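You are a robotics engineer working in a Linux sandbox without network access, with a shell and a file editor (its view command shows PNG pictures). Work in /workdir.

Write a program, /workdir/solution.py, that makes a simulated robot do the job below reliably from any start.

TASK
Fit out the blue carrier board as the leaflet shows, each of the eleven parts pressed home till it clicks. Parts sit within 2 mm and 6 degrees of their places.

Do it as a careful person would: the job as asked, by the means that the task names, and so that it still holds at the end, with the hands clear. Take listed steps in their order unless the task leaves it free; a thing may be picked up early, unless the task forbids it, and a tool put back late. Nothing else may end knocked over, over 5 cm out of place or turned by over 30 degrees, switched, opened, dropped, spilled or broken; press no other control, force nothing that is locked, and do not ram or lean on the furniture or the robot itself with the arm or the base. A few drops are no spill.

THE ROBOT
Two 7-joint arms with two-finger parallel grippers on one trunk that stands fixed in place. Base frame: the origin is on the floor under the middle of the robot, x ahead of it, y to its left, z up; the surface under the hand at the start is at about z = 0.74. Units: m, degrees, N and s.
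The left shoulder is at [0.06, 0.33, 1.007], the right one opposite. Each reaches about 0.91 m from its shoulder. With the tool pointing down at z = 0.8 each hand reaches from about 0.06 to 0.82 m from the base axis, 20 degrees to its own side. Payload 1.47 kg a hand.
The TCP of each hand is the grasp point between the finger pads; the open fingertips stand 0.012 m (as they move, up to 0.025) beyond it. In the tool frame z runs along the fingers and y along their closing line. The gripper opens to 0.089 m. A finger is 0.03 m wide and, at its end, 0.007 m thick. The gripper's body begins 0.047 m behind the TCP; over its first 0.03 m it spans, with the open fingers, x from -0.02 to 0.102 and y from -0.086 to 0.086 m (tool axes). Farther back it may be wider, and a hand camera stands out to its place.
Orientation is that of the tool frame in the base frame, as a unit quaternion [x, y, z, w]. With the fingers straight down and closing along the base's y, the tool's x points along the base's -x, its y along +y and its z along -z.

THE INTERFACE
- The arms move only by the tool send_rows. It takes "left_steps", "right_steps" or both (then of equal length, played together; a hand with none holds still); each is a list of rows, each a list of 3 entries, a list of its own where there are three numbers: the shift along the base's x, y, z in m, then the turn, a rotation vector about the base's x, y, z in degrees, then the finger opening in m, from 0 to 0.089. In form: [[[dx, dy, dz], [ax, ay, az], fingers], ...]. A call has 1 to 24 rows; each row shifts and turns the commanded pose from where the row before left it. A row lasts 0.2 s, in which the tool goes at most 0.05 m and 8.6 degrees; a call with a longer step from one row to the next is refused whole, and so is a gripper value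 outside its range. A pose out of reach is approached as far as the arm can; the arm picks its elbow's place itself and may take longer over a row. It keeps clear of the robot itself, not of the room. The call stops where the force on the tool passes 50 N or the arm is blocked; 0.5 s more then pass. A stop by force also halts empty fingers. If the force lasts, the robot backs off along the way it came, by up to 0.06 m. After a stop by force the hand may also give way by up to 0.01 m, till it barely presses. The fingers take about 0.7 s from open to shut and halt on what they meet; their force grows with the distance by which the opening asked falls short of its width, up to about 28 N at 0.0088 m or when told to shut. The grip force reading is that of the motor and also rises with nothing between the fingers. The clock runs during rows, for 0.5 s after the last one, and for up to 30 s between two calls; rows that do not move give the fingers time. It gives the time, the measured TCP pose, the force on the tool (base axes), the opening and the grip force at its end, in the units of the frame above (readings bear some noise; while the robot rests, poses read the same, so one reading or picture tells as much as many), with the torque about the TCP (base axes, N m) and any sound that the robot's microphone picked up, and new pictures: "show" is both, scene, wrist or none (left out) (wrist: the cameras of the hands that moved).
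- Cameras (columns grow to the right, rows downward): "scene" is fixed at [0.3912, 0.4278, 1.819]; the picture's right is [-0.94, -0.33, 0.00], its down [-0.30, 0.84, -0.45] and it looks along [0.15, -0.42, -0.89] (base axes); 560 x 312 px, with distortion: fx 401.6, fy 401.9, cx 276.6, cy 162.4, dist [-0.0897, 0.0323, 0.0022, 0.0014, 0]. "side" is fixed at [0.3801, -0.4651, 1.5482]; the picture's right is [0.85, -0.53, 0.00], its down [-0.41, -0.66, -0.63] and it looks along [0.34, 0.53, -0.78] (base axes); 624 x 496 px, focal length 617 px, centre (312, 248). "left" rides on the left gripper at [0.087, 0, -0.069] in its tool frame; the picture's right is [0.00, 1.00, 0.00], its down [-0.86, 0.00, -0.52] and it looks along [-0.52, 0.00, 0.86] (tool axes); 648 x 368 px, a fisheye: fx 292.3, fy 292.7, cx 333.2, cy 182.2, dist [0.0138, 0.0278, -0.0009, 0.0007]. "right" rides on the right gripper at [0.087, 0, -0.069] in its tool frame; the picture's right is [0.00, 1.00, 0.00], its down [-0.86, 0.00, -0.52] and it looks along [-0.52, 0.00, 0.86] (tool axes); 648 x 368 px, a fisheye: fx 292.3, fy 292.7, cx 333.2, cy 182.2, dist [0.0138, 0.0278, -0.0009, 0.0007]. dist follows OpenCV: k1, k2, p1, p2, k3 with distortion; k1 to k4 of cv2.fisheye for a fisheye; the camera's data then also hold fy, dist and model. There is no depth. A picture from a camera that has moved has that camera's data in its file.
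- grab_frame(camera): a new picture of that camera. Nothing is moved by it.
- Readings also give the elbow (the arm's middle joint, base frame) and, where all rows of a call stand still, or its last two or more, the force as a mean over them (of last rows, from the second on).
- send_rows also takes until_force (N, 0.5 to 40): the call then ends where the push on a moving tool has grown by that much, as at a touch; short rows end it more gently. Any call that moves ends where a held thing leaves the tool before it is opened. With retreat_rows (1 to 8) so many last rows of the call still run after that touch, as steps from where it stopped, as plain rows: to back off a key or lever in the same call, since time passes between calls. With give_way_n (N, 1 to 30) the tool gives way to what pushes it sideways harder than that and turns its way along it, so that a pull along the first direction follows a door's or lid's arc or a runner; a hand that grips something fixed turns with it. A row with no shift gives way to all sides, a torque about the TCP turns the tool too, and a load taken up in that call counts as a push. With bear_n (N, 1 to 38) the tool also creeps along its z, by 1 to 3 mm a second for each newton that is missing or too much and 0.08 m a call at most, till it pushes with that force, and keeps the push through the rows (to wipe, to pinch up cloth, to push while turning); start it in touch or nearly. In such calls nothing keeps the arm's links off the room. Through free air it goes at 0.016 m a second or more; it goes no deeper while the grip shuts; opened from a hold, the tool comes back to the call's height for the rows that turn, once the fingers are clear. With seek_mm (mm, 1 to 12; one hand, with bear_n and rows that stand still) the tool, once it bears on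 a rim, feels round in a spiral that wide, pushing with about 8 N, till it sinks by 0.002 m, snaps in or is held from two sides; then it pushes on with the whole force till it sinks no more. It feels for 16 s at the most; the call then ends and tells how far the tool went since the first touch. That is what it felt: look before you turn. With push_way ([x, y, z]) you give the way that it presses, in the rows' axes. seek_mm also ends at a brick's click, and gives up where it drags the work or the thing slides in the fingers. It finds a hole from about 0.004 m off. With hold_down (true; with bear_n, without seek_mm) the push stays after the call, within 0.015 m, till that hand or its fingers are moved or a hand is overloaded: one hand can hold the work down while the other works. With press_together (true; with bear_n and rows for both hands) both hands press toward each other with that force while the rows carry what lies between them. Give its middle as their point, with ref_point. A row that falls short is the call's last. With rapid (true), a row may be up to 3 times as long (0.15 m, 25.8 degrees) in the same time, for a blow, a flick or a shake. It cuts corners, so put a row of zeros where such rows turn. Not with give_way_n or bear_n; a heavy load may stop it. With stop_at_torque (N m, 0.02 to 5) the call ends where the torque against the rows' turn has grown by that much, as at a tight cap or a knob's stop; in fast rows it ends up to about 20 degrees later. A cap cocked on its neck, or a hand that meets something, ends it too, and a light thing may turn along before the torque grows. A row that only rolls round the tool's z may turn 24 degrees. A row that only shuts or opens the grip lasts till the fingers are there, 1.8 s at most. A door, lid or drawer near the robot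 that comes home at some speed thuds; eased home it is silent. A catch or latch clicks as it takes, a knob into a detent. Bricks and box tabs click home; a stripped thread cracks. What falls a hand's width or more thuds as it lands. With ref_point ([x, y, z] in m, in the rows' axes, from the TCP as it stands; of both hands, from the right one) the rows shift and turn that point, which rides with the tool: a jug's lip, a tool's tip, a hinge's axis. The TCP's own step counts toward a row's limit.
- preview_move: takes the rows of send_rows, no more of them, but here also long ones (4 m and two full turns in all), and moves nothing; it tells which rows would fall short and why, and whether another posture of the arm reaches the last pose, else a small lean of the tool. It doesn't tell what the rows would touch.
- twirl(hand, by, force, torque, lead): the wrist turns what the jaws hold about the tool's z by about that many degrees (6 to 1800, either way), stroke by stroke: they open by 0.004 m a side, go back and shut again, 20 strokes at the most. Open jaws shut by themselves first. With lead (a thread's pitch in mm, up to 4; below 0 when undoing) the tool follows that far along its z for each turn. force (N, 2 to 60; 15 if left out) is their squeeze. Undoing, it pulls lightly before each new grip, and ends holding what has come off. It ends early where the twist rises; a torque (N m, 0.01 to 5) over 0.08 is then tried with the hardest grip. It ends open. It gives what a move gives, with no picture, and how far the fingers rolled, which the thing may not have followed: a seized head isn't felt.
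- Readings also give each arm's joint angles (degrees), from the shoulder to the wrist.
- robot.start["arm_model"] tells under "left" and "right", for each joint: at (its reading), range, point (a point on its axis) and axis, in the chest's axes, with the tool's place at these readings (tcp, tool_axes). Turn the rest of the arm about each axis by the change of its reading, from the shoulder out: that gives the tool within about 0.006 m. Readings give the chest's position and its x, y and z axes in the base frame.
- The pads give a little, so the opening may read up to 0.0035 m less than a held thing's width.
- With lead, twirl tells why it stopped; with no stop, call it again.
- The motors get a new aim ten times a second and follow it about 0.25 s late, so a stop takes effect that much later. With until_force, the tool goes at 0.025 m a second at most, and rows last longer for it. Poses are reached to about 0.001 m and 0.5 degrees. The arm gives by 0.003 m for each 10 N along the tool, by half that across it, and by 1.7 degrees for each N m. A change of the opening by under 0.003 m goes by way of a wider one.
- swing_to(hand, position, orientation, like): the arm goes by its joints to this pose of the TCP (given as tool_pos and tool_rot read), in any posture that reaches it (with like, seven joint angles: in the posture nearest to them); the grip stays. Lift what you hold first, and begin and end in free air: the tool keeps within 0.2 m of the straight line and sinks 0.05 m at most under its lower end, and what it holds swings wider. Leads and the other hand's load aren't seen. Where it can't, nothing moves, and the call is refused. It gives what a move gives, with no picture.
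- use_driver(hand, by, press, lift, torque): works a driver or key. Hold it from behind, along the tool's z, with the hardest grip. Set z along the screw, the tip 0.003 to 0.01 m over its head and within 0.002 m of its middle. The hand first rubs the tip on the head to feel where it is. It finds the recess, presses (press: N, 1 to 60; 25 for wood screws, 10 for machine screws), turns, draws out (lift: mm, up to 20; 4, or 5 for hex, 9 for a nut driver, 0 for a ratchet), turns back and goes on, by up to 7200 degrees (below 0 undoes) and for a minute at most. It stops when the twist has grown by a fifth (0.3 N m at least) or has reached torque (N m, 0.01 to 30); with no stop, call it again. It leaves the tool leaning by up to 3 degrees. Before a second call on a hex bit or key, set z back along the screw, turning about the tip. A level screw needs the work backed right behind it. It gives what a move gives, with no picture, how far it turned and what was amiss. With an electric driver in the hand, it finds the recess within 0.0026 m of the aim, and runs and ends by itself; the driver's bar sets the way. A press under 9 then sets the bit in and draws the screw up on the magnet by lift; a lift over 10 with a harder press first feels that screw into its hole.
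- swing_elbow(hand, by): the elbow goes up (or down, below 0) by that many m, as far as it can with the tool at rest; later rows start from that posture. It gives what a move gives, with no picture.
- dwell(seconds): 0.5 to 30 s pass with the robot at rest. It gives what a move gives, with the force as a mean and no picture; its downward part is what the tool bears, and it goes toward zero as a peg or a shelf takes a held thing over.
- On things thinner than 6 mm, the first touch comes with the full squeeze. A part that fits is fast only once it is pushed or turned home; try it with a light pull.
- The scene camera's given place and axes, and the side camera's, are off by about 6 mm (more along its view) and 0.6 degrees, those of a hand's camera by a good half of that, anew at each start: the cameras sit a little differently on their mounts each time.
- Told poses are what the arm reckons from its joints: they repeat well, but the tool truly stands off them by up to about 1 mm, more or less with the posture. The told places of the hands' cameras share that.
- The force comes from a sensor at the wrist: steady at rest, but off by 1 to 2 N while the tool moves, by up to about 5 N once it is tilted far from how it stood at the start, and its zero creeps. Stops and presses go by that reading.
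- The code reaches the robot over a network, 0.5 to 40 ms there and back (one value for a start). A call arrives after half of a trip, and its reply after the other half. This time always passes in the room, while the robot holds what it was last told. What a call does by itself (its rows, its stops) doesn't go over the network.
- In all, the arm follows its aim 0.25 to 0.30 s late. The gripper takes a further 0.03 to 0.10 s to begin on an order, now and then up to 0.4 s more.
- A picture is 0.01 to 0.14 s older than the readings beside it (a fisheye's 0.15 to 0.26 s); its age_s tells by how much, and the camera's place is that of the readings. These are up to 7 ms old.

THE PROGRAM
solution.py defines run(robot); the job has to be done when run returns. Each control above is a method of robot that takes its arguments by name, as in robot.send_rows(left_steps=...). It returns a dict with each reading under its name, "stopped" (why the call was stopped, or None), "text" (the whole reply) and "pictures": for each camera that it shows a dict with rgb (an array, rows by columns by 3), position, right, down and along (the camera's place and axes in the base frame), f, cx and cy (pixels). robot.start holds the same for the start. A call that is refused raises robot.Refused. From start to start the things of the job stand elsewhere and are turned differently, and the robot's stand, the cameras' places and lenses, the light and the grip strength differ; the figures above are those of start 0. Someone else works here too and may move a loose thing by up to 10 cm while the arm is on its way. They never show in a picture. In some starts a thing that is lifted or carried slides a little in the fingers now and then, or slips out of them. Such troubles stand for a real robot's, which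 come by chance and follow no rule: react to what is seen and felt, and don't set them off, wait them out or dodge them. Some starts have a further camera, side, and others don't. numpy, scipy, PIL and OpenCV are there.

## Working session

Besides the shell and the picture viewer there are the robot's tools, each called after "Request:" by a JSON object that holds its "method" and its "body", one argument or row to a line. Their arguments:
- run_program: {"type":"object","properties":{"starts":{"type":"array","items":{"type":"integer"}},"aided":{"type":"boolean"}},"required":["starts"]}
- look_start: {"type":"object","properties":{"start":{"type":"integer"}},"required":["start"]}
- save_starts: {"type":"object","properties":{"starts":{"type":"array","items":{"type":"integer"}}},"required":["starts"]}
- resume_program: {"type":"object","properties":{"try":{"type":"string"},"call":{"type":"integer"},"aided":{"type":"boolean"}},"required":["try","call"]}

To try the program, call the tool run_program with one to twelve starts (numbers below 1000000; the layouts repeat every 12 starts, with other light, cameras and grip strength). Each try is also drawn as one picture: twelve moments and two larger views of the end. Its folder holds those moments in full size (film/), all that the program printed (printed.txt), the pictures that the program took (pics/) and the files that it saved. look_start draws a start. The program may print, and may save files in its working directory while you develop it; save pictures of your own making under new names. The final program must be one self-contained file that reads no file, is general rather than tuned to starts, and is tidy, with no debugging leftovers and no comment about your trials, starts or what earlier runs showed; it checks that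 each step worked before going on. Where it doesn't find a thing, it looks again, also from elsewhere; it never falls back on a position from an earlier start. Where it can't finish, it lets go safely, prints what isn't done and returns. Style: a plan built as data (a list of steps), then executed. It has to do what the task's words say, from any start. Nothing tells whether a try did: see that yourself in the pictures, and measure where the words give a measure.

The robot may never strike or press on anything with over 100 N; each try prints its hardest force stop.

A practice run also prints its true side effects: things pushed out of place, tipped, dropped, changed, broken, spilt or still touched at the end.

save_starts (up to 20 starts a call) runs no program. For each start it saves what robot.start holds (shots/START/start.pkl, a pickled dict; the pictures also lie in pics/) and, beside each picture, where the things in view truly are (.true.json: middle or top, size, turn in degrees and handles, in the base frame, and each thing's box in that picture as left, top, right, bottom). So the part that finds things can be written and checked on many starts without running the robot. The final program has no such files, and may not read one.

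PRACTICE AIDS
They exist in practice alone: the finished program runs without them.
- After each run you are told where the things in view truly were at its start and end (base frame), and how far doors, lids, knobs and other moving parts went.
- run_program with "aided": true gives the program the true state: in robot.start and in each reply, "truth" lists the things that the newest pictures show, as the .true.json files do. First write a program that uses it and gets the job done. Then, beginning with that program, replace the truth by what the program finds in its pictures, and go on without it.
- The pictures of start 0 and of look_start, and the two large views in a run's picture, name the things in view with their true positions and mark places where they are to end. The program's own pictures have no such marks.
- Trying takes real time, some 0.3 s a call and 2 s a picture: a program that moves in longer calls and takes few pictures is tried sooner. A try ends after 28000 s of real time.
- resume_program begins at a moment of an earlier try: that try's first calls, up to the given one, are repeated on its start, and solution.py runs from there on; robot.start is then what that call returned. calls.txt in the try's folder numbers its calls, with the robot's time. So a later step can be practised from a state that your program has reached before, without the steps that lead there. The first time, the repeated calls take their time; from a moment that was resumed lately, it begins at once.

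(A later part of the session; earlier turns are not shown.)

View /workdir/v/a.png

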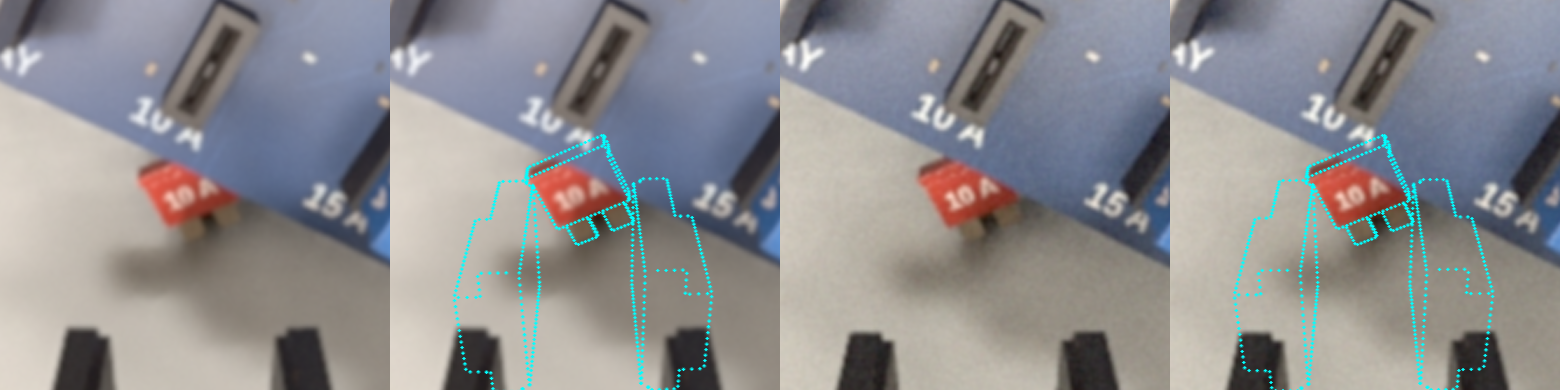

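```bash
cd /workdir && wc -l src/*.py && cat src/55_grips.py
```

```text
  218 src/10_geometry.py
   59 src/20_models.py
   94 src/25_parts.py
  261 src/30_vision.py
   90 src/35_search.py
  283 src/40_arm.py
  279 src/50_bench.py
  141 src/55_grips.py
  455 src/60_job.py
 1880 total
# ---------------------------------------------------------------- choosing grips

@dataclass
class Grip:
    """The tool's pose and the way that the hand comes in by, both in the frame of the part."""
    tool: np.ndarray
    way: np.ndarray
    width: float
    opening: float
    cost: float
    arm: Arm = None
    purpose: str = None


@functools.lru_cache(maxsize=2048)
def hand_room(width, opening, slack):
    """The room that a hand needs while its fingers close from an opening to a width."""
    swept = [(np.minimum(a[0], b[0]), np.maximum(a[1], b[1])) for a, b in zip(finger_boxes(width), finger_boxes(opening))]
    swept += [np.array(b[:2]) for b in PALM]
    return Shape([(low - margin, high + margin, "unknown") for low, high in swept
                  for margin in [slack if high[2] > 0 else 3.0]], 0)


def skyline(scene, clutter, centre, reach=0.13, cell=2.5 * MM):
    """The highest points of a scene and of the clutter round a place."""
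    points = np.concatenate([clutter] + [carry(T, np.r_[shape.corners, shape.edges, shape.faces]) for shape, T in scene])
    points = points[np.linalg.norm(points[:, :2] - centre[:2], axis=1) < reach]
    points = points[np.argsort(-points[:, 2])]
    return points[np.unique(np.floor(points[:, :2] / cell), axis=0, return_index=True)[1]]


def tool_axes(closing, up, lean=0.0, skew=0.0):
    """A hand that comes from above, closes along one axis, and is leant about that axis or skewed about the other."""
    return spin(up, skew * DEG) @ spin(closing, lean * DEG) @ np.column_stack([np.cross(up, closing), closing, -up])


class Site:
    """A part at some pose with what stands round it, and the grips that leave the hand free there."""

    def __init__(self, part, T, scene, bench):
        self.part, self.pose, self.scene, self.bench, self.slack = part, T, scene, bench, 1.0
        clutter = bench.clutter[part.body.clearance(carry(inverse(T), bench.clutter)) > 3 * MM]
        self.points = carry(inverse(T), skyline(scene, clutter, T[:3, 3]))
        self.walls = [(shape, inverse(at) @ T) for shape, at in scene if within_reach(shape, at, T[:3, 3], 0.04)]
        axis = np.abs(T[2, :3]).argmax()
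        self.up = np.eye(3)[axis] * np.sign(T[2, axis])
        self.level = [sign * e for e in np.delete(np.eye(3), axis, 0) for sign in (1, -1)]
        self.size, self.underside = np.ptp(part.body.bounds, axis=0), (part.body.corners @ self.up).min()

    def grip(self, axes, way, slide, play, floor):
        """The deepest grip with the tool slid along its x, and the patch of the part that the pads then cover."""
        shape, body = self.part.shape, self.part.body
        tool = pose(body.middle + axes[:, 0] * slide, axes)
        local = carry(inverse(tool), shape.edges)
        between_pads = local[np.abs(local[:, 0]) < 16 * MM, 1]
        if len(between_pads) < 2 or np.ptp(between_pads) + 2 * play > WIDE_OPEN:
            return None, []
        width, tool = round(np.ptp(between_pads), 4), tool @ pose(EY * (between_pads.min() + between_pads.max()) / 2)
        room, bare = (hand_room(width, width + 2 * play, slack) for slack in (self.slack, 0.0))
        corners = carry(tool, room.corners)
        depth = min(room.headroom(carry(inverse(tool), self.points), way @ axes),
                    ((corners @ self.up).min() - floor) / (way @ self.up),
                    (carry(self.pose, corners)[:, 2].min() - self.bench.table) / (self.pose[2, :3] @ way),
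                    *(wall.headroom(carry(T @ tool, bare.corners), -T[:3, :3] @ way) for wall, T in self.walls))
        tool = shifted(tool, -way * depth)
        face = carry(inverse(tool), self.part.sections[np.abs(axes[:, 1]).argmax()])
        patch = face[(np.abs(face[:, 0]) < 14.5 * MM) & (face[:, 2] < tip_length(width) - 0.5 * MM)]
        return Grip(tool, way, width, width + 2 * play, 0.0), carry(tool, patch)

    def repeats(self, grip):
        """How often a grip has missed here with the hand in this pose, and how often with the fingers so opened."""
        tool = self.pose @ grip.tool
        missed = [(T @ other.tool, other.opening) for T, other in self.part.misses if gap(T, self.pose)[0] < 0.01]
        return (sum(coincide(T, tool, 6 * MM, 10) for T, _ in missed)
                + sum(abs(opening - grip.opening) < 3 * MM and abs(T[:3, 1] @ tool[:3, 1]) > 0.99 for T, opening in missed))

    def best(self, purpose, arms, aims, slides, floor, judge, goals=()):
        """The cheapest grip that an arm reaches here and at one of the goals; an aim is (cost, axes, way)."""
        best = None
        for cost, axes, way in sorted(aims, key=lambda aim: aim[0]):
            if best and cost + 0.3 > best.cost:
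                break
            rough = self.pose @ pose(self.part.body.middle - axes[:, 2] * 0.02, axes)
            if all(arm.effort(rough, self.pose[:3, :3] @ way) == np.inf for arm in arms):
                continue
            grips = []
            for slide, play in itertools.product(slides, (7 * MM, 4 * MM, 2 * MM)):
                grip, patch = self.grip(axes, way, slide, play, floor)
                if len(patch) >= 12:
                    grip.cost = (cost + judge(patch.mean(0) - self.part.body.middle) + 2 * MM / play + 30 / len(patch)
                                 + 5 * abs(slide) + 0.5 * self.repeats(grip))
                    grips.append(grip)
            if grips:
                grip = min(grips, key=lambda g: g.cost)
                efforts = [arm.effort(self.pose @ grip.tool, self.pose[:3, :3] @ way) + arm.detour(self.pose @ grip.tool)
                           + min((arm.effort(goal @ grip.tool) for goal in goals), default=0.0) for arm in arms]
                grip.cost, grip.arm, grip.purpose = grip.cost + 0.5 * min(efforts), arms[int(np.argmin(efforts))], purpose
                if grip.cost < (best.cost if best else np.inf):
                    best = grip
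        return best

    def fitting_grip(self, arms):
        """A grip from above on the part's flat faces, by which it can be pressed into its seat."""
        if self.pose[2, 2] < 0.9:
            return None
        seat = self.bench.seat(self.part)
        self.points = np.r_[self.points, carry(inverse(seat), skyline(self.scene, self.bench.clutter, seat[:3, 3]))]
        aims = [((lean / 20) ** 2, tool_axes(closing, EZ, lean), EZ) for closing in self.level
                for lean in range(-32, 33, 8) if self.size @ np.abs(closing) < self.size[:2].min() + 2 * MM]
        return self.best("press_home", arms, aims, np.arange(-9, 10, 3) * MM, self.part.tips,
                         lambda off: 100 * np.hypot(*off[:2]), self.part.alike(seat))

    def giving_grip(self, arms):
        """A square grip on a part that lies, with the camera toward its contacts and its top left for the other hand."""
        if self.up[2]:
            return None
        closing = np.cross(self.up, EZ)
        wide = self.size @ np.abs(closing) > 40 * MM
        slides = np.arange(-12, 19, 3) * MM if wide else self.part.body.middle[2] - self.part.tips + np.array([17, 18]) * MM
        return self.best("hand_over", arms, [(0.0, tool_axes(closing, self.up), self.up)], slides, self.underside,
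                         lambda off: 60 * abs(off[2] + 3 * MM))

    def route(self, arms):
        """The grip by which the part goes to its seat, directly or by way of the other hand; or None."""
        return self.fitting_grip(arms) or self.giving_grip(arms)

    def any_grip(self, arms):
        """A grip that serves to move the part to a better place; where room is short, it is sought more finely."""
        leans = (45, -45) if self.up[2] < 0 else (0, 15, -15, 30, -30, 45, -45)
        for slack, skews, step in ((1.0, (0, 12, -12, 24, -24), 3), (0.4, (0, 4, -4, 8, -8, 18, -18), 1.5)):
            self.slack = slack
            aims = [((lean / 30) ** 2 + (skew / 15) ** 2 + 2 * abs(closing[2]), axes, -axes[:, 2])
                    for closing in self.level for lean in leans for skew in skews
                    for axes in [tool_axes(closing, self.up, lean, skew)]]
            grip = self.best("put_down", arms, aims, np.arange(-27, 28, step) * MM, self.underside,
                             lambda off: 60 * np.linalg.norm(np.cross(off, self.up)))
            if grip and grip.cost < 5:
                break
        return grip
```

```bash
cd /workdir && cat src/60_job.py
```

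```text
# ---------------------------------------------------------------- the job

PLAN = [
    ("survey",),
    ("bring_out", "cooler"), ("bring_out", "relay"), ("bring_out", "power module"),
    ("bring_out", "blue fuse"), ("bring_out", "red fuse"),
    ("fit", "red module"), ("fit", "yellow module"), ("fit", "green module"), ("fit", "orange module"),
    ("fit", "cooler"),
    ("fit", "radio"), ("fit", "clock"),
    ("fit", "relay"), ("fit", "power module"),
    ("fit", "blue fuse"), ("fit", "red fuse"),
    ("check",),
]

# Camera places from the board's middle (ahead, toward the arm's own side), with the hand's yaw and lean.
TOUR = [(-0.22, 0.13, 0, 0), (0.04, 0.14, 0, 5), (-0.02, 0.03, 90, 0), (0.14, 0.06, 180, 20), (-0.07, 0.19, 270, 0)]
CAMERA_HEIGHT = TABLE_HEIGHT + 0.205
MEETING = np.array([0.40, 0.0, TABLE_HEIGHT + 0.16])
AIMS_OFF = np.array([(0, 0, 0), (0, 0, 0), (0, 1, 0), (0, -1, 0), (2, 0, 0), (-2, 0, 0)]) * MM


def fit_in_hand(views, shape, T, tool):
    """The likeliest match for a held part, which may have sunk or turned between the pads."""
    closing, pads, middle = np.abs(tool[:3, 1]), tool @ pose(EZ * 0.015), pose(shape.middle)
    across, deviations = np.cross(tool[:3, 1], EZ), spread(2 - 1.8 * closing, 0.4 + 2.1 * closing)

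    def odds(match):
        moved = difference(T @ middle, match.pose @ middle)
        return match.merit * np.exp(-np.sum((moved / spread((8, 8, 20 if moved[2] < 0 else 8), 20)) ** 2))

    starts = [shifted(pads @ turned(EY, angle) @ inverse(pads) @ T, (across * aside + EZ * rise) * MM)
              for aside, rise, angle in itertools.product((0, -4, 4), (0, -4, -8, 4), (0, -8, 8))]
    return max((fit(views, shape, start, [], deviations, (8, 5, 3, 2, 1.5), close=True) for start in starts), key=odds)


class Job:
    def __init__(self, robot):
        self.arms = [Arm(robot, side) for side in ("left", "right")]
        self.bench = Bench()

    def other(self, arm):
        return self.arms[arm is self.arms[0]]

    @staticmethod
    def park(arm):
        if arm.sign * arm.tool[1, 3] < 0.42 or arm.tool[2, 3] < TABLE_HEIGHT + 0.2:
            arm.travel(arm.aside(arm.joints))

    def look(self, arm):
        view, other = arm.look(), self.other(arm)
        view.others = [(other.hand(), other.tool)]
        return view

    # ------------------------------------------------------------ finding things

    def tour(self, arm, centre, stops):
        """Views from the stops, each drawn toward the shoulder till the hand gets there clear of tall things."""
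        self.park(self.other(arm))
        arm.asked, views, hand = WIDE_OPEN, [], Shape(finger_boxes(WIDE_OPEN) + PALM, 0)
        for ahead, aside, yaw, lean in stops:
            stop = aimed((0, 0, 0), arm.sign * yaw, lean)
            stop = shifted(stop, np.r_[centre[:2] + [ahead, arm.sign * aside], CAMERA_HEIGHT] - (stop @ CAMERA)[:3, 3])
            for back in np.arange(0, 0.11, 0.02):
                T = shifted(stop, arm.inward(stop) * back)
                if arm.strain(T) < np.inf and all(shape.clearance(carry(inverse(at) @ T, hand.corners)).min() > 0.015
                                                  for shape, at in self.bench.tall):
                    with contextlib.suppress(Trouble):
                        arm.travel(T)
                        views.append(self.look(arm))
                    break
        return views

    def survey(self):
        """Finds the board, calibrates both cameras on it, and takes stock of the rest."""
        bench, groups = self.bench, []
        for arm in self.arms:
            views = []
            for centre in ((0.6, 0), (0.7, 0), (0.6, -0.2)):
                views += self.tour(arm, np.array(centre),
                                   [(-0.24, 0.1, 0, 0), (-0.1, 0.02, 0, 0)][:1 + (bench.board is None)])
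                fit_mount(views)
                if bench.board is not None or bench.find_board(views):
                    break
            else:
                raise Trouble("the board is not to be seen")
            groups.append(views + self.tour(arm, bench.board[:3, 3], TOUR))
        bench.register(groups)
        views = groups[0] + groups[1]
        chart = Chart(views, [(BOARD, bench.board)], bench.board[:3, 3], 0.56, 2.5 * MM)
        bench.find_holders(views, chart)
        bench.find_tall_things(views, chart)
        self.take_stock(views, bench.parts.values(), bench.board[:3, 3] - EX * 0.03, 0.35, 0.25)
        bench.find_clutter(views)
        bench.remember(views)

    def take_stock(self, views, parts, centre, half, enough):
        """Places those of the parts that the views show well enough, and notes where the others seem to be."""
        bench = self.bench
        for part in parts:
            part.lose()
        for slotted in (True, False):
            chart = Chart(views, bench.scene(), centre, half, 1.25 * MM)
            for part in sorted((p for p in parts if p.slotted == slotted), key=lambda p: -p.shape.radius):
                match = bench.find(part, views, chart)
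                if match.evidence > 0.08:
                    part.last = bench.settled(part, match.pose)
                    part.home = bench.seated(part, part.last)
                    if part.home or match.evidence > (0.125 if bench.in_holder(part.last) else enough):
                        part.pose = part.last
                print(f"{part.name}: {match.evidence:.2f}", part.pose is not None, None if part.last is None else part.last[:3, 3].round(4))  # dev

    def look_round(self, part, enough):
        """Looks from four sides at the place where a part was last."""
        place = part.last[:3, 3]
        ring = [(-0.1 * np.cos(yaw * DEG), -0.1 * np.sin(yaw * DEG), yaw, 15 * (place[0] > 0.65))
                for yaw in (0, 90, 180, 270)]
        views = self.tour(self.arms[int(place[1] < 0)], place, ring)
        self.take_stock(views, [part], place, 0.15, enough)

    def look_everywhere(self, part, centre, enough):
        """Looks the whole bench over for a part, and for the holders and what they hold."""
        bench = self.bench
        views = [view for arm in self.arms for view in self.tour(arm, centre, TOUR)]
        bench.find_holders(views, Chart(views, [(BOARD, bench.board)], centre, 0.56, 2.5 * MM))
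        parts = [p for p in bench.parts.values() if p is part or p.pose is not None and bench.in_holder(p.pose)]
        self.take_stock(views, parts, bench.board[:3, 3] - EX * 0.03, 0.4, enough)

    def search(self, part):
        """Looks for a part round its last place and all over the bench in turn, each time from other places."""
        for ahead, enough in ((0.04, 0.24), (-0.07, 0.19), (None, 0.13)):
            if part.last is not None:
                self.look_round(part, enough)
            if part.pose is None and ahead:
                self.look_everywhere(part, self.bench.board[:3, 3] + EX * ahead, enough)
            if part.pose is not None:
                return
        raise Lost(f"the {part.name} is not to be seen")

    # ------------------------------------------------------------ taking and moving parts

    def site(self, part, T=None, scene=None):
        return Site(part, part.pose if T is None else T, scene or self.bench.scene(part), self.bench)

    def approach(self, part, choose):
        """Brings a hand over a part for the grip that choose(arms) gives, and checks that grip against a look from there."""
        bench, grip = self.bench, choose(self.arms)
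        for _ in range(3):
            if not grip:
                raise Trouble(f"there is no room to grip the {part.name}")
            arm = grip.arm
            self.park(self.other(arm))
            arm.asked = grip.opening
            arm.travel(part.pose @ shifted(grip.tool, grip.way * HOVER))
            known, seen = part.pose, bench.glance(part, self.look(arm))
            if seen is None:
                raise Trouble(f"the {part.name} is not where it was")
            part.pose, planned = seen, grip
            grip = choose([arm])
            if not grip and gap(known, seen)[0] < 1.5 * MM:
                part.pose, grip = known, planned
            grip = grip or choose(self.arms)
            if grip and grip.arm is arm and gap(arm.tool, part.pose @ grip.tool)[1] < 20:
                return grip
        raise Trouble(f"the {part.name} looks different each time")

    @staticmethod
    def close_on(part, grip):
        """Feels its way down to a grip and shuts the fingers; gives the way back up."""
        arm, goal, way = grip.arm, part.pose @ grip.tool, part.pose[:3, :3] @ grip.way
        above = shifted(goal, way * 0.04)
        part.misses.append((part.pose, grip))
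        arm.asked = grip.opening
        arm.move(above)
        depth = tip_length(grip.opening) - carry(inverse(grip.tool), part.body.corners)[:, 2].min()
        if grip.opening - grip.width < 6 * MM:
            if not arm.feel(shifted(goal, way * min(depth + 4 * MM, 0.035)), 0):
                arm.creep(goal, way, 2.5 * MM)
        else:
            arm.feel(goal)
        print(f"  {arm.side} grip {grip.purpose} {grip.cost:.1f} play {(grip.opening - grip.width) / 2 / MM:.0f}", (difference(goal, arm.tool) / spread(1, 1)).round(1))  # dev
        if gap(arm.tool, goal)[0] > np.clip(0.3 * depth, 2.5 * MM, 4.5 * MM):
            arm.move(above, step=0.012)
            raise Trouble(f"the fingers did not get down to the {part.name}")
        arm.rest()
        held = aligned(inverse(arm.tool) @ part.pose, part.body.middle, EY)
        arm.fingers(0.0)
        print(f"  width {grip.width / MM:.1f} {arm.opening / MM:.1f}", arm.force.round(1))  # dev
        body = np.ptp(carry(held, part.body.corners)[:, 1])
        if not 0.7 * min(body, grip.width) - 1 * MM < arm.opening < grip.width + 2.5 * MM:
            arm.fingers(grip.opening)
            arm.move(above, step=0.012)
            raise Trouble(f"the fingers did not close on the {part.name}")
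        arm.part, arm.grip, arm.held = part, grip, shifted(held, -EY * carry(held, part.body.middle)[1])
        grip.width, part.pose, part.clicked, part.misses = arm.opening, None, False, []
        return way

    def lift(self, part, choose):
        grip = self.approach(part, choose)
        way = self.close_on(part, grip)
        grip.arm.move(shifted(grip.arm.tool, way * 0.012), shifted(grip.arm.tool, way * 0.05), step=0.012)

    def take(self, part):
        self.lift(part, lambda arms: self.site(part).route(arms) or self.site(part).any_grip(arms))

    @staticmethod
    def release(arm, way):
        part, arm.part = arm.part, None
        part.last = arm.tool @ arm.held
        arm.fingers(arm.grip.opening)
        arm.move(shifted(arm.tool, way * HOVER))

    def free_places(self):
        """Places in front of the board with nothing near them, the roomiest first."""
        bench = self.bench
        places = np.array([np.r_[bench.board[0, 3] - ahead, y, bench.table]
                           for ahead in (0.17, 0.19, 0.21) for y in np.arange(-0.2, 0.21, 0.02)])
        room = np.min([shape.clearance(carry(inverse(T), places)) for shape, T in bench.scene()]
                      + [np.linalg.norm(bench.clutter - places[:, None], axis=2).min(1, initial=1)], 0)
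        return places[np.argsort(np.abs(places[:, 1]) * 0.1 - room.clip(0, 0.06))]

    def lower(self, arm, goal):
        """Brings the held part down till it touches the table, and lets it go."""
        self.park(self.other(arm))
        arm.travel(shifted(goal, EZ * 0.022))
        arm.feel(shifted(goal, -EZ * 0.008), 0.026)
        self.release(arm, -arm.tool[:3, 2])

    def put_down(self, arm):
        """Lays the held part on a free place, turned or tipped over so that it is easy to take from there."""
        part, table = arm.part, self.bench.table
        flat = pose(axes=aligned(arm.tool @ arm.held, part.body.middle, EZ)[:3, :3])
        if flat[2, 2] < -0.9:
            tipped = [flat @ turned(axis, angle) for axis in (EX, EY) for angle in (90, -90)]
            flat = min(tipped, key=lambda T: (T @ inverse(arm.held))[2, 2])
        for place in self.free_places()[:6]:
            poses = [turned(EZ, yaw) @ flat for yaw in range(0, 360, 30)]
            poses = [resting(part.shape, shifted(T, place - carry(T, part.body.middle)), table) for T in poses]
            costs = [arm.strain(T @ inverse(arm.held)) for T in poses]
            for k in np.argsort(costs)[:6]:
                if costs[k] < np.inf and self.site(part, poses[k]).route(self.arms):
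                    goal = poses[k] @ inverse(arm.held)
                    return self.lower(arm, shifted(goal, EZ * (table - arm.lowest([goal]))))
        self.let_go(arm)

    def let_go(self, arm):
        """Sets the held part down on a free place, however it may sit in the fingers."""
        goal = min((aimed(self.free_places()[0], yaw) for yaw in range(0, 360, 30)), key=arm.strain)
        self.lower(arm, shifted(goal, EZ * (self.bench.table - arm.lowest([goal]))))

    # ------------------------------------------------------------ from hand to hand

    @staticmethod
    def sideways(arm, back=0.0):
        """The hand level at the meeting place, pointing at the other side, with its camera below."""
        return pose(MEETING + EY * arm.sign * (0.025 + back), np.column_stack([-EZ, arm.sign * EX, -arm.sign * EY]))

    def hand_over(self, giver):
        """Turns a part that was lying upright, and passes it to the other hand, which takes it from above."""
        part, taker, bench = giver.part, self.other(giver), self.bench
        self.park(taker)
        giver.travel(self.sideways(giver))
        own_view, scene = self.look(giver), bench.scene(part) + [(giver.hand(2), giver.tool)]
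        T = own_view.tool @ giver.held
        for look in range(3):
            grip = self.site(part, T, scene).fitting_grip([taker])
            if not grip:
                raise Trouble(f"the {part.name} sits too deep in the fingers to be handed over")
            if look and gap(taker.tool, T @ grip.tool)[1] < 20:
                break
            taker.asked = grip.opening
            taker.travel(T @ shifted(grip.tool, grip.way * 0.04))
            match = fit_in_hand([own_view, self.look(taker)], part.shape, T, own_view.tool)
            print(f"  in the giving hand: {match.edges:.2f} {match.colour:.2f}", (difference(T, match.pose) / spread(1, 1)).round(1))  # dev
            T = match.pose if match.edges > 0.2 else T
        giver.held, part.pose = inverse(own_view.tool) @ T, T
        self.close_on(part, grip)
        giver.part = None
        giver.fingers(giver.opening + 0.03)
        self.measure(taker)

    def measure(self, arm):
        """Measures how a part sits in the hand at the meeting place; the other hand's camera sees it face on."""
        helper, part = self.other(arm), arm.part
        helper.move(self.sideways(helper, 0.05))
        view, T = self.look(helper), arm.tool @ arm.held
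        match = fit_in_hand([view], part.shape, T, arm.tool)
        print(f"  face on: {match.edges:.2f} {match.colour:.2f}", (difference(T, match.pose) / spread(1, 1)).round(1))  # dev
        if match.edges > 0.25:
            arm.held = inverse(arm.tool) @ match.pose
        helper.move(self.sideways(helper, 0.14))
        self.park(helper)

    def inspect(self, arm):
        helper = self.other(arm)
        upright = pose(MEETING + EZ * 0.005, np.diag(np.r_[np.ones(2) * np.sign((arm.tool @ arm.held)[0, 0]), 1]))
        arm.travel(upright @ inverse(arm.held))
        helper.asked = 0.05
        helper.travel(self.sideways(helper, 0.16))
        self.measure(arm)

    # ------------------------------------------------------------ pressing home

    def aim(self, arm):
        """Holds the part over its seat and looks at the board from there; gives the seat as this arm sees it."""
        part, bench = arm.part, self.bench
        seat = min(part.alike(bench.seat(part)), key=lambda T: arm.strain(T @ inverse(arm.held)))
        self.park(self.other(arm))
        arm.travel(shifted(seat, EZ * 0.02) @ inverse(arm.held))
        view = self.look(arm)
        board = fit([view], BOARD, bench.board, bench.scene()[1:] + [(part.shape, view.tool @ arm.held)],
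                    spread((1, 1, 0.4), (0.1, 0.1, 0.2)), (4, 3, 2, 1.5))
        print(f"  aim: board {board.edges:.2f}", (difference(bench.board, board.pose) / spread(1, 1)).round(1))  # dev
        return board.pose @ inverse(bench.board) @ seat if board.edges > 0.25 else seat

    def press(self, arm, seat):
        """Lowers the held part onto its seat and presses, a few newtons at a time; tells whether it clicked."""
        goal = seat @ inverse(arm.held)
        arm.move(shifted(goal, EZ * 0.018))
        arm.heard = []
        unloaded = arm.creep(goal, EZ, 1.8 * MM)
        touched = None
        for _ in range(16):
            load, left = arm.force - unloaded, difference(arm.tool, goal)
            if touched is None and load[2] > 1.2:
                touched = left[2]
            print("    ", load.round(1), (-left / spread(1, 1)).round(1), arm.heard, round(arm.opening / MM, 1))  # dev
            clicked = any("snap" in sound or "click" in sound for sound in arm.heard)
            on_rim = load[2] > 18 and left[2] - touched < 1.5 * MM
            if clicked or on_rim or load[2] > 34 or left[2] > 0.005:
                break
            self.push(arm, seat, np.r_[0.5 * load[:2], -4.0])
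        self.push(arm, seat, (load - EZ).clip([-9, -9, 0], None))
        return clicked

    @staticmethod
    def push(arm, seat, force):
        """Shifts the arm's aim by as much as it gives under a force at the seat, so that the tool stays where it is."""
        step = arm.linkage.give(arm.joints) @ np.r_[force, np.cross(seat[:3, 3] - arm.tool[:3, 3], force)]
        step[:3] += force * np.array([0.15, 0.15, 0.3]) * MM
        arm.send([step / 2, step / 2, np.zeros(6)])

    def press_home(self, arm):
        part = arm.part
        for attempt, off in enumerate(AIMS_OFF):
            if attempt % 2:
                self.inspect(arm)
            seat = self.aim(arm)
            part.clicked = self.press(arm, shifted(seat, off))
            if part.clicked:
                self.release(arm, EZ)
                if not self.bench.confirm(part, [self.look(arm)], seat):
                    raise Trouble(f"the {part.name} clicked but is not in its seat")
                return
            arm.move(shifted(arm.tool, EZ * 0.012), step=0.005)
        arm.grip.purpose = "let_go"
        raise Trouble(f"the {part.name} does not go home")

    # ------------------------------------------------------------ the steps of the plan

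    def recover(self, part, afresh):
        """Draws both hands back after trouble, and forgets where the part is unless one of them still has it."""
        for arm in self.arms:
            held, arm.part = arm.part, None
            arm.rest(1.0)
            if held and arm.opening > 1 * MM:
                if afresh or arm.opening < arm.grip.width - 2.5 * MM:
                    arm.grip.purpose = "let_go"
                arm.part, arm.grip.width = held, arm.opening
            elif held:
                part.last = arm.tool @ arm.held
                arm.fingers(0.008)
            if arm.lowest([arm.tool]) < CLEAR_HEIGHT:
                arm.follow(between(arm.tool, shifted(arm.tool, -arm.tool[:3, 2] * 0.04), 0.01))
        part.lose()
        if afresh and part.last is not None:
            self.bench.clutter = self.bench.clutter[np.linalg.norm(self.bench.clutter - part.last[:3, 3], axis=1) > 0.06]

    def work_on(self, part, done, take):
        """Does the next thing that a part needs till done() holds; after trouble it tries again or begins afresh."""
        troubles, recovered = 0, 0
        for _ in range(90):
            holder = next((arm for arm in self.arms if arm.part is part), None)
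            try:
                if recovered < troubles:
                    self.recover(part, troubles % 2 == 0)
                    recovered = troubles
                elif holder:
                    getattr(self, holder.grip.purpose)(holder)
                elif done():
                    return
                elif part.pose is None:
                    self.search(part)
                else:
                    take(part)
            except Trouble as trouble:
                print(trouble)
                troubles += trouble.weight
                if troubles > 11:
                    break
        raise Trouble(f"the {part.name} could not be fitted")

    def bring_out(self, name):
        """Moves a part to the front now if the parts fitted before it would be in the way later."""
        part, bench = self.bench.parts[name], self.bench
        with contextlib.suppress(Trouble):
            if part.pose is None:
                self.search(part)
            earlier = list(itertools.takewhile(lambda p: p is not part, bench.parts.values()))
            gone = [p.shape for p in earlier]
            later = ([thing for thing in bench.scene(part) if thing[0] not in gone]
                     + [(p.shape, bench.seat(p)) for p in earlier])
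            if self.site(part, scene=later).route(self.arms):
                return
            now, then = (self.site(part, scene=scene).any_grip(self.arms) for scene in (None, later))
            if now and (not then or now.cost < then.cost - 0.2):
                self.work_on(part, lambda: part.pose is not None and part.pose[0, 3] < bench.board[0, 3] - 0.1,
                             lambda _: self.lift(part, lambda arms: self.site(part).any_grip(arms)))

    def fit(self, name):
        part = self.bench.parts[name]
        self.work_on(part, lambda: part.home, self.take)

    def check(self):
        """Looks the board over once more, and fits again whatever is not in its seat."""
        bench = self.bench
        arm = min(self.arms, key=lambda a: abs(a.tool[1, 3]))
        views = self.tour(arm, bench.board[:3, 3], [(-0.2, 0.0, 0, 0), (-0.05, 0.1, 270, 0), (0.0, -0.08, 90, 0)])
        for part in bench.parts.values():
            if not bench.confirm(part, views, part.pose):
                self.fit(part.name)

    def withdraw(self):
        """Puts down whatever is still held and takes both hands clear."""
        for arm in self.arms:
            with contextlib.suppress(Trouble):
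                if arm.part:
                    self.recover(arm.part, True)
                if arm.part:
                    self.let_go(arm)
            with contextlib.suppress(Trouble):
                self.park(arm)


def run(robot):
    job = Job(robot)
    try:
        for step, *what in PLAN:
            print(step, *what)
            getattr(job, step)(*what)
    except Trouble as trouble:
        print(f"Not finished: {trouble}. Still to fit:", ", ".join(p.name for p in job.bench.parts.values() if not p.home))
    else:
        print("All eleven parts are home.")
    finally:
        job.withdraw()
```

```bash
cd /workdir && cat t_walls.py && cat t_gripshow.py && cat src/25_parts.py && cat src/20_models.py && nproc && free -g
```

```text
"""t_walls.py SRC RUN...: replans every recorded glance that is not a plain grip"""
import sys,glob
exec(open('/workdir/dev.py').read().replace("/workdir/src/","/workdir/"+sys.argv[1]+"/"))
exec(open('/workdir/t_grip.py').read().split('for s in')[0].split('class R: pass')[1])
for run in sys.argv[2:]:
    R=Run(run); r=type('R',(),{})(); r.start=R.C[0][2]; arms=[Arm(r,x) for x in ('left','right')]
    st=list(pickle.load(open(R.dir+'/states.pkl','rb')).values()); seen=set()
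    log=open(R.dir+'/log.txt').read()
    for f in R.F:
        if f['kind']!='glance' or f['got'] is None or f['n'] in seen: continue
        seen.add(f['n']); b=R.bench(f); p=b.parts[f['part']]; T=b.settled(p,f['got']); b.clutter=st[0][1]['extra']['clutter']
        t=time.time(); S=Site(p,T,b.scene(p),b); g=S.route(arms) or Site(p,T,b.scene(p),b).any_grip(arms)
        print(run,f['n'],p.name,g and g.purpose,describe(g,T),'#',round(time.time()-t,1),flush=True)
"""t_gripshow.py RUN:part:n ...: look from above at recorded glance n, with the planned fingers drawn"""
exec(open('/workdir/dev.py').read())
exec(open('/workdir/t_grip.py').read().split('for s in')[0].split('class R: pass')[1])
ims=[]
for a in sys.argv[1:]:
    run,nm,n=a.split(':'); R=Run(run); r=type('R',(),{})(); r.start=R.C[0][2]; arms=[Arm(r,x) for x in ('left','right')]
    f=[f for f in R.F if f['part']==nm and f['kind']=='glance' and f['n']>=int(n)][0]; b=R.bench(f); p=b.parts[nm]; T=b.settled(p,f['got']); v=R.views(f)[0]
    b.clutter=list(pickle.load(open(R.dir+'/states.pkl','rb')).values())[0][1]['extra']['clutter']
    S=Site(p,T,b.scene(p),b); g=S.route(arms) or S.any_grip(arms); print(a,f['n'],g.purpose,S.slack,describe(g,T))
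    F=Shape(finger_boxes(g.width)[:3]+finger_boxes(g.width)[5:8],1.5)
    ims+=[overlay(v,[],carry(T,p.shape.middle),0.045,390),overlay(v,[(p.shape,T),(F,T@g.tool)],carry(T,p.shape.middle),0.045,390,scene=[])]
save('v/a.png',grid(ims,4))
# ---------------------------------------------------------------- the parts
# Each is drawn as it sits on the board: the origin is in the middle of its shoulder, and its contacts point down.

def module_boxes(colour):
    return ([box((-32.7, 33), 8, (0, 35.6), colour), box((-32.5, -23.8), 8, (35.6, 40), "white"),
             box((-31, -14.5), 1.6, (-7, 0), "gold"), box((-11.5, 31), 1.6, (-7, 0), "gold")]
            + [box(about(31.2 - 6.23 * k, 3.4), 8, (35.6, 40), colour) for k in range(9)])


def fuse_boxes(colour):
    return [box(18.3, 5, (0, 12.5), colour), box(19.2, 6, (12.5, 15), colour),
            box((-7.4, -1.9), 1.4, (-6.7, 0), "mirror"), box((1.9, 7.4), 1.4, (-6.7, 0), "mirror")]


def cooler_boxes():
    return [box(30, 30, (0, 3), "copper")] + [box(about(3.57 * k, 1.4), 30, (3, 18), "copper") for k in range(-4, 5)]


def relay_boxes():
    return [box(22.6, 15.6, (0, 25.9), "grey"),
            box((-8.2, -1.8), 1.6, (-7, 0), "gold"), box((4.4, 8.1), 1.6, (-7, 0), "gold")]


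def power_boxes():
    return ([box(42, 1.6, (3, 30), "card"), box(42, 10, (0, 4), "chip"), box(40, (0.8, 5), (4, 29.5), "mirror"),
             box((-17.5, 5.5), 1.6, (-7, 0), "gold"), box((9.5, 17.5), 1.6, (-7, 0), "gold"),
             box((3.8, 18.2), (-6.5, -0.8), (9, 25), "grey")]
            + [box(about(x, 4), (-5.2, -0.8), (4, 26), "navy") for x in (-16.7, -9.7, -2.7)])


def clock_boxes():
    return [box(26, 1.6, (3, 28), "card"), box(26, 6, (0, 3), "black"), box(23.6, (0.8, 3), (3, 27), "black"),
            box(19, (-3.8, -0.8), (9, 23), "coin"), box(12, (-3.8, -0.8), (6, 26), "coin"),
            box((-8, 1.5), 1.6, (-6, 0), "gold"), box((3.5, 8), 1.6, (-6, 0), "gold")]


def radio_boxes():
    return [box(15.6, 7.7, (0, 31.8), "purple"), box(8, 2.4, (-7, 0), "mirror")]


@dataclass(eq=False)
class Part:
    """A part, its seat on the board, and how far above its shoulder the fingertips end when they fit it."""
    name: str
    shape: Shape
    seat: np.ndarray
    tips: float
    slotted: bool = False
    reversible: bool = False
    stances: tuple = (0, 1)
    rib: float = 0.0
    pose: np.ndarray = None
    last: np.ndarray = None
    first: "Match" = None
    clicked: bool = False
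    home: bool = False
    misses: list = field(default_factory=list)

    def __post_init__(self):
        low, high = np.maximum(self.shape.bounds[0], [-1, -1, 0]), self.shape.bounds[1]
        self.body = Shape([(low / MM, high / MM, "unknown")], 0)
        ticks = [np.arange(a + 0.5 * MM, b, MM) for a, b in zip(low, high)]
        self.sections = [np.array(list(itertools.product(*ticks[:k], [self.body.middle[k]], *ticks[k + 1:])))
                         for k in range(3)]
        middle = pose(self.body.middle)
        self.turns = [middle @ pose(axes=R) @ inverse(middle) for R in Rotation.create_group("O").as_matrix().round()
                      if np.allclose(np.abs(R) @ (high - low), high - low, rtol=0.16)]

    def lose(self):
        """Its place no longer counts as known."""
        if self.pose is not None:
            self.last, self.pose, self.home = self.pose, None, False

    def alike(self, T):
        """The poses that come to the same as this one."""
        return [T, T @ turned(EZ, 180)] if self.reversible else [T]


def make_parts():
    def part(name, boxes, seat, tips, **kind):
        return Part(name, Shape(boxes, 1.0), pose(np.array(seat) * MM), tips * MM, **kind)

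    parts = [part(f"{colour} module", module_boxes(colour), (70, y, 10.1), 15, slotted=True, rib=6.23 * MM)
             for colour, y in (("red", 60), ("yellow", 20), ("green", -20), ("orange", -60))]
    parts += [part("cooler", cooler_boxes(), (-50, 26, 1.5), 7, reversible=True, stances=(2,), rib=3.57 * MM),
              part("radio", radio_boxes(), (-47, -60, 9.4), 15, slotted=True, reversible=True),
              part("clock", clock_boxes(), (-47, -20, 9.0), 11, slotted=True),
              part("relay", relay_boxes(), (-92, 20, 10.2), 13),
              part("power module", power_boxes(), (-84, 60, 9.3), 14),
              part("blue fuse", fuse_boxes("blue"), (-92, -60, 10.2), 7.5, reversible=True),
              part("red fuse", fuse_boxes("red"), (-92, -20, 10.2), 7.5, reversible=True)]
    return {p.name: p for p in parts}


# ---------------------------------------------------------------- the hand

CAMERA = pose((0.087, 0, -0.069), np.array([[0, 1, 0], [-0.8562, 0, -0.5166], [-0.5166, 0, 0.8562]]).T)
DOWN = np.diag([-1.0, 1.0, -1.0])
PALM = [box((-25, 35), 106, (-170, -45), "unknown"), box((-58, -25), 80, (-170, -78), "unknown"),
        box((35, 102), 64, (-110, -47), "unknown")]


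def tip_length(opening):
    """How far the fingertips stand beyond the TCP; they swing on an arc."""
    return np.sqrt(0.0544 ** 2 - (opening / 2 - 0.009) ** 2) - 0.029


def finger_boxes(opening):
    tip, half = tip_length(opening) / MM, opening / 2 / MM
    boxes = []
    for sign in (-1, 1):
        def span(a, b):
            return sorted((sign * (half + a), sign * (half + b)))
        boxes += [box(28.4, span(0, 1.5), (tip - 37.6, tip), "finger"),
                  box(30, span(1.5, 7.7), (tip - 38, tip), "finger"),
                  box(19, span(7.7, 12.8), (tip - 38, tip - 8), "finger"),
                  box(32, span(1, 20), (tip - 56, tip - 37), "unknown"),
                  box(32, span(max(-8, 6 - half), 42), (tip - 80, tip - 49), "unknown")]
    return boxes


# ---------------------------------------------------------------- the bench

def board_boxes():
    boxes = [box(229, 171, (-1.6, 0), "pcb")]
    for y in (60, 20, -20, -60):
        boxes += [box(about(70, 72), about(y, 9.4), (0, 9), "black"),
                  box(about(-8, 12.4), about(y, 12.4), (0, 0.05), "chip")]
    boxes += [box(about(-84, 45.2), about(60, 9.8), (0, 9.5), "cream"),
              box(about(-92, 24), about(20, 17), (0, 10.3), "black"),
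              box(about(-92, 21.8), about(-20, 8), (0, 10.3), "black"),
              box(about(-92, 21.8), about(-60, 8), (0, 10.3), "black"),
              box(about(-47, 23.2), about(-20, 8.6), (0, 8.4), "cream"),
              box(about(-47, 13.7), about(-60, 7.4), (0, 9.4), "steel"),
              box(about(-50, 23.8), about(26, 23.8), (0, 1.5), "mirror"),
              box((-67.5, -65.2), about(26, 35), (0, 3.5), "black"), box((-34.8, -32.5), about(26, 35), (0, 3.5), "black"),
              box(about(-50, 35), (8.5, 10.8), (0, 3.5), "black"), box(about(-50, 35), (41.2, 43.5), (0, 3.5), "black"),
              box(229, (85.5, 91.4), (-20, 0.2), "steel"), box(229, (-91.4, -85.5), (-20, 0.2), "steel"),
              box(229, (91, 103), (-20, -18), "steel"), box(229, (-103, -91), (-20, -18), "steel")]
    return boxes


TABLE_HEIGHT, BOARD_HEIGHT, HOLDER_HEIGHT = 0.74, 0.02, 0.014
BOARD = Shape(board_boxes(), 3)
UNDER_BOARD = Shape([box(210, 171, (-25, 0), "unknown")], 0)
HOLDERS = {Shape([box(length, 72, (0, HOLDER_HEIGHT / MM), "wood")], 3): slots
           for length, slots in ((275, (-92, -2.5, 2.5, 92)), (140, (-40, 40)))}
LEAFLET = Shape([box((0, 3), 420, (0, 14), "white"), box((0, 3), (-210, -203), (14, 90), "white"),
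                 box((0, 3), (203, 210), (14, 90), "white"), box((0, 3), 406, (14, 90), "unknown"),
                 box((0, 3), 420, (90, 300), "unknown")], 5)
CASE = Shape([box(93, 34, (0, 82), "cream")], 3)


2
               total        used        free      shared  buff/cache   available
Mem:               3           0           3           0           0           3
Swap:              0           0           0
```

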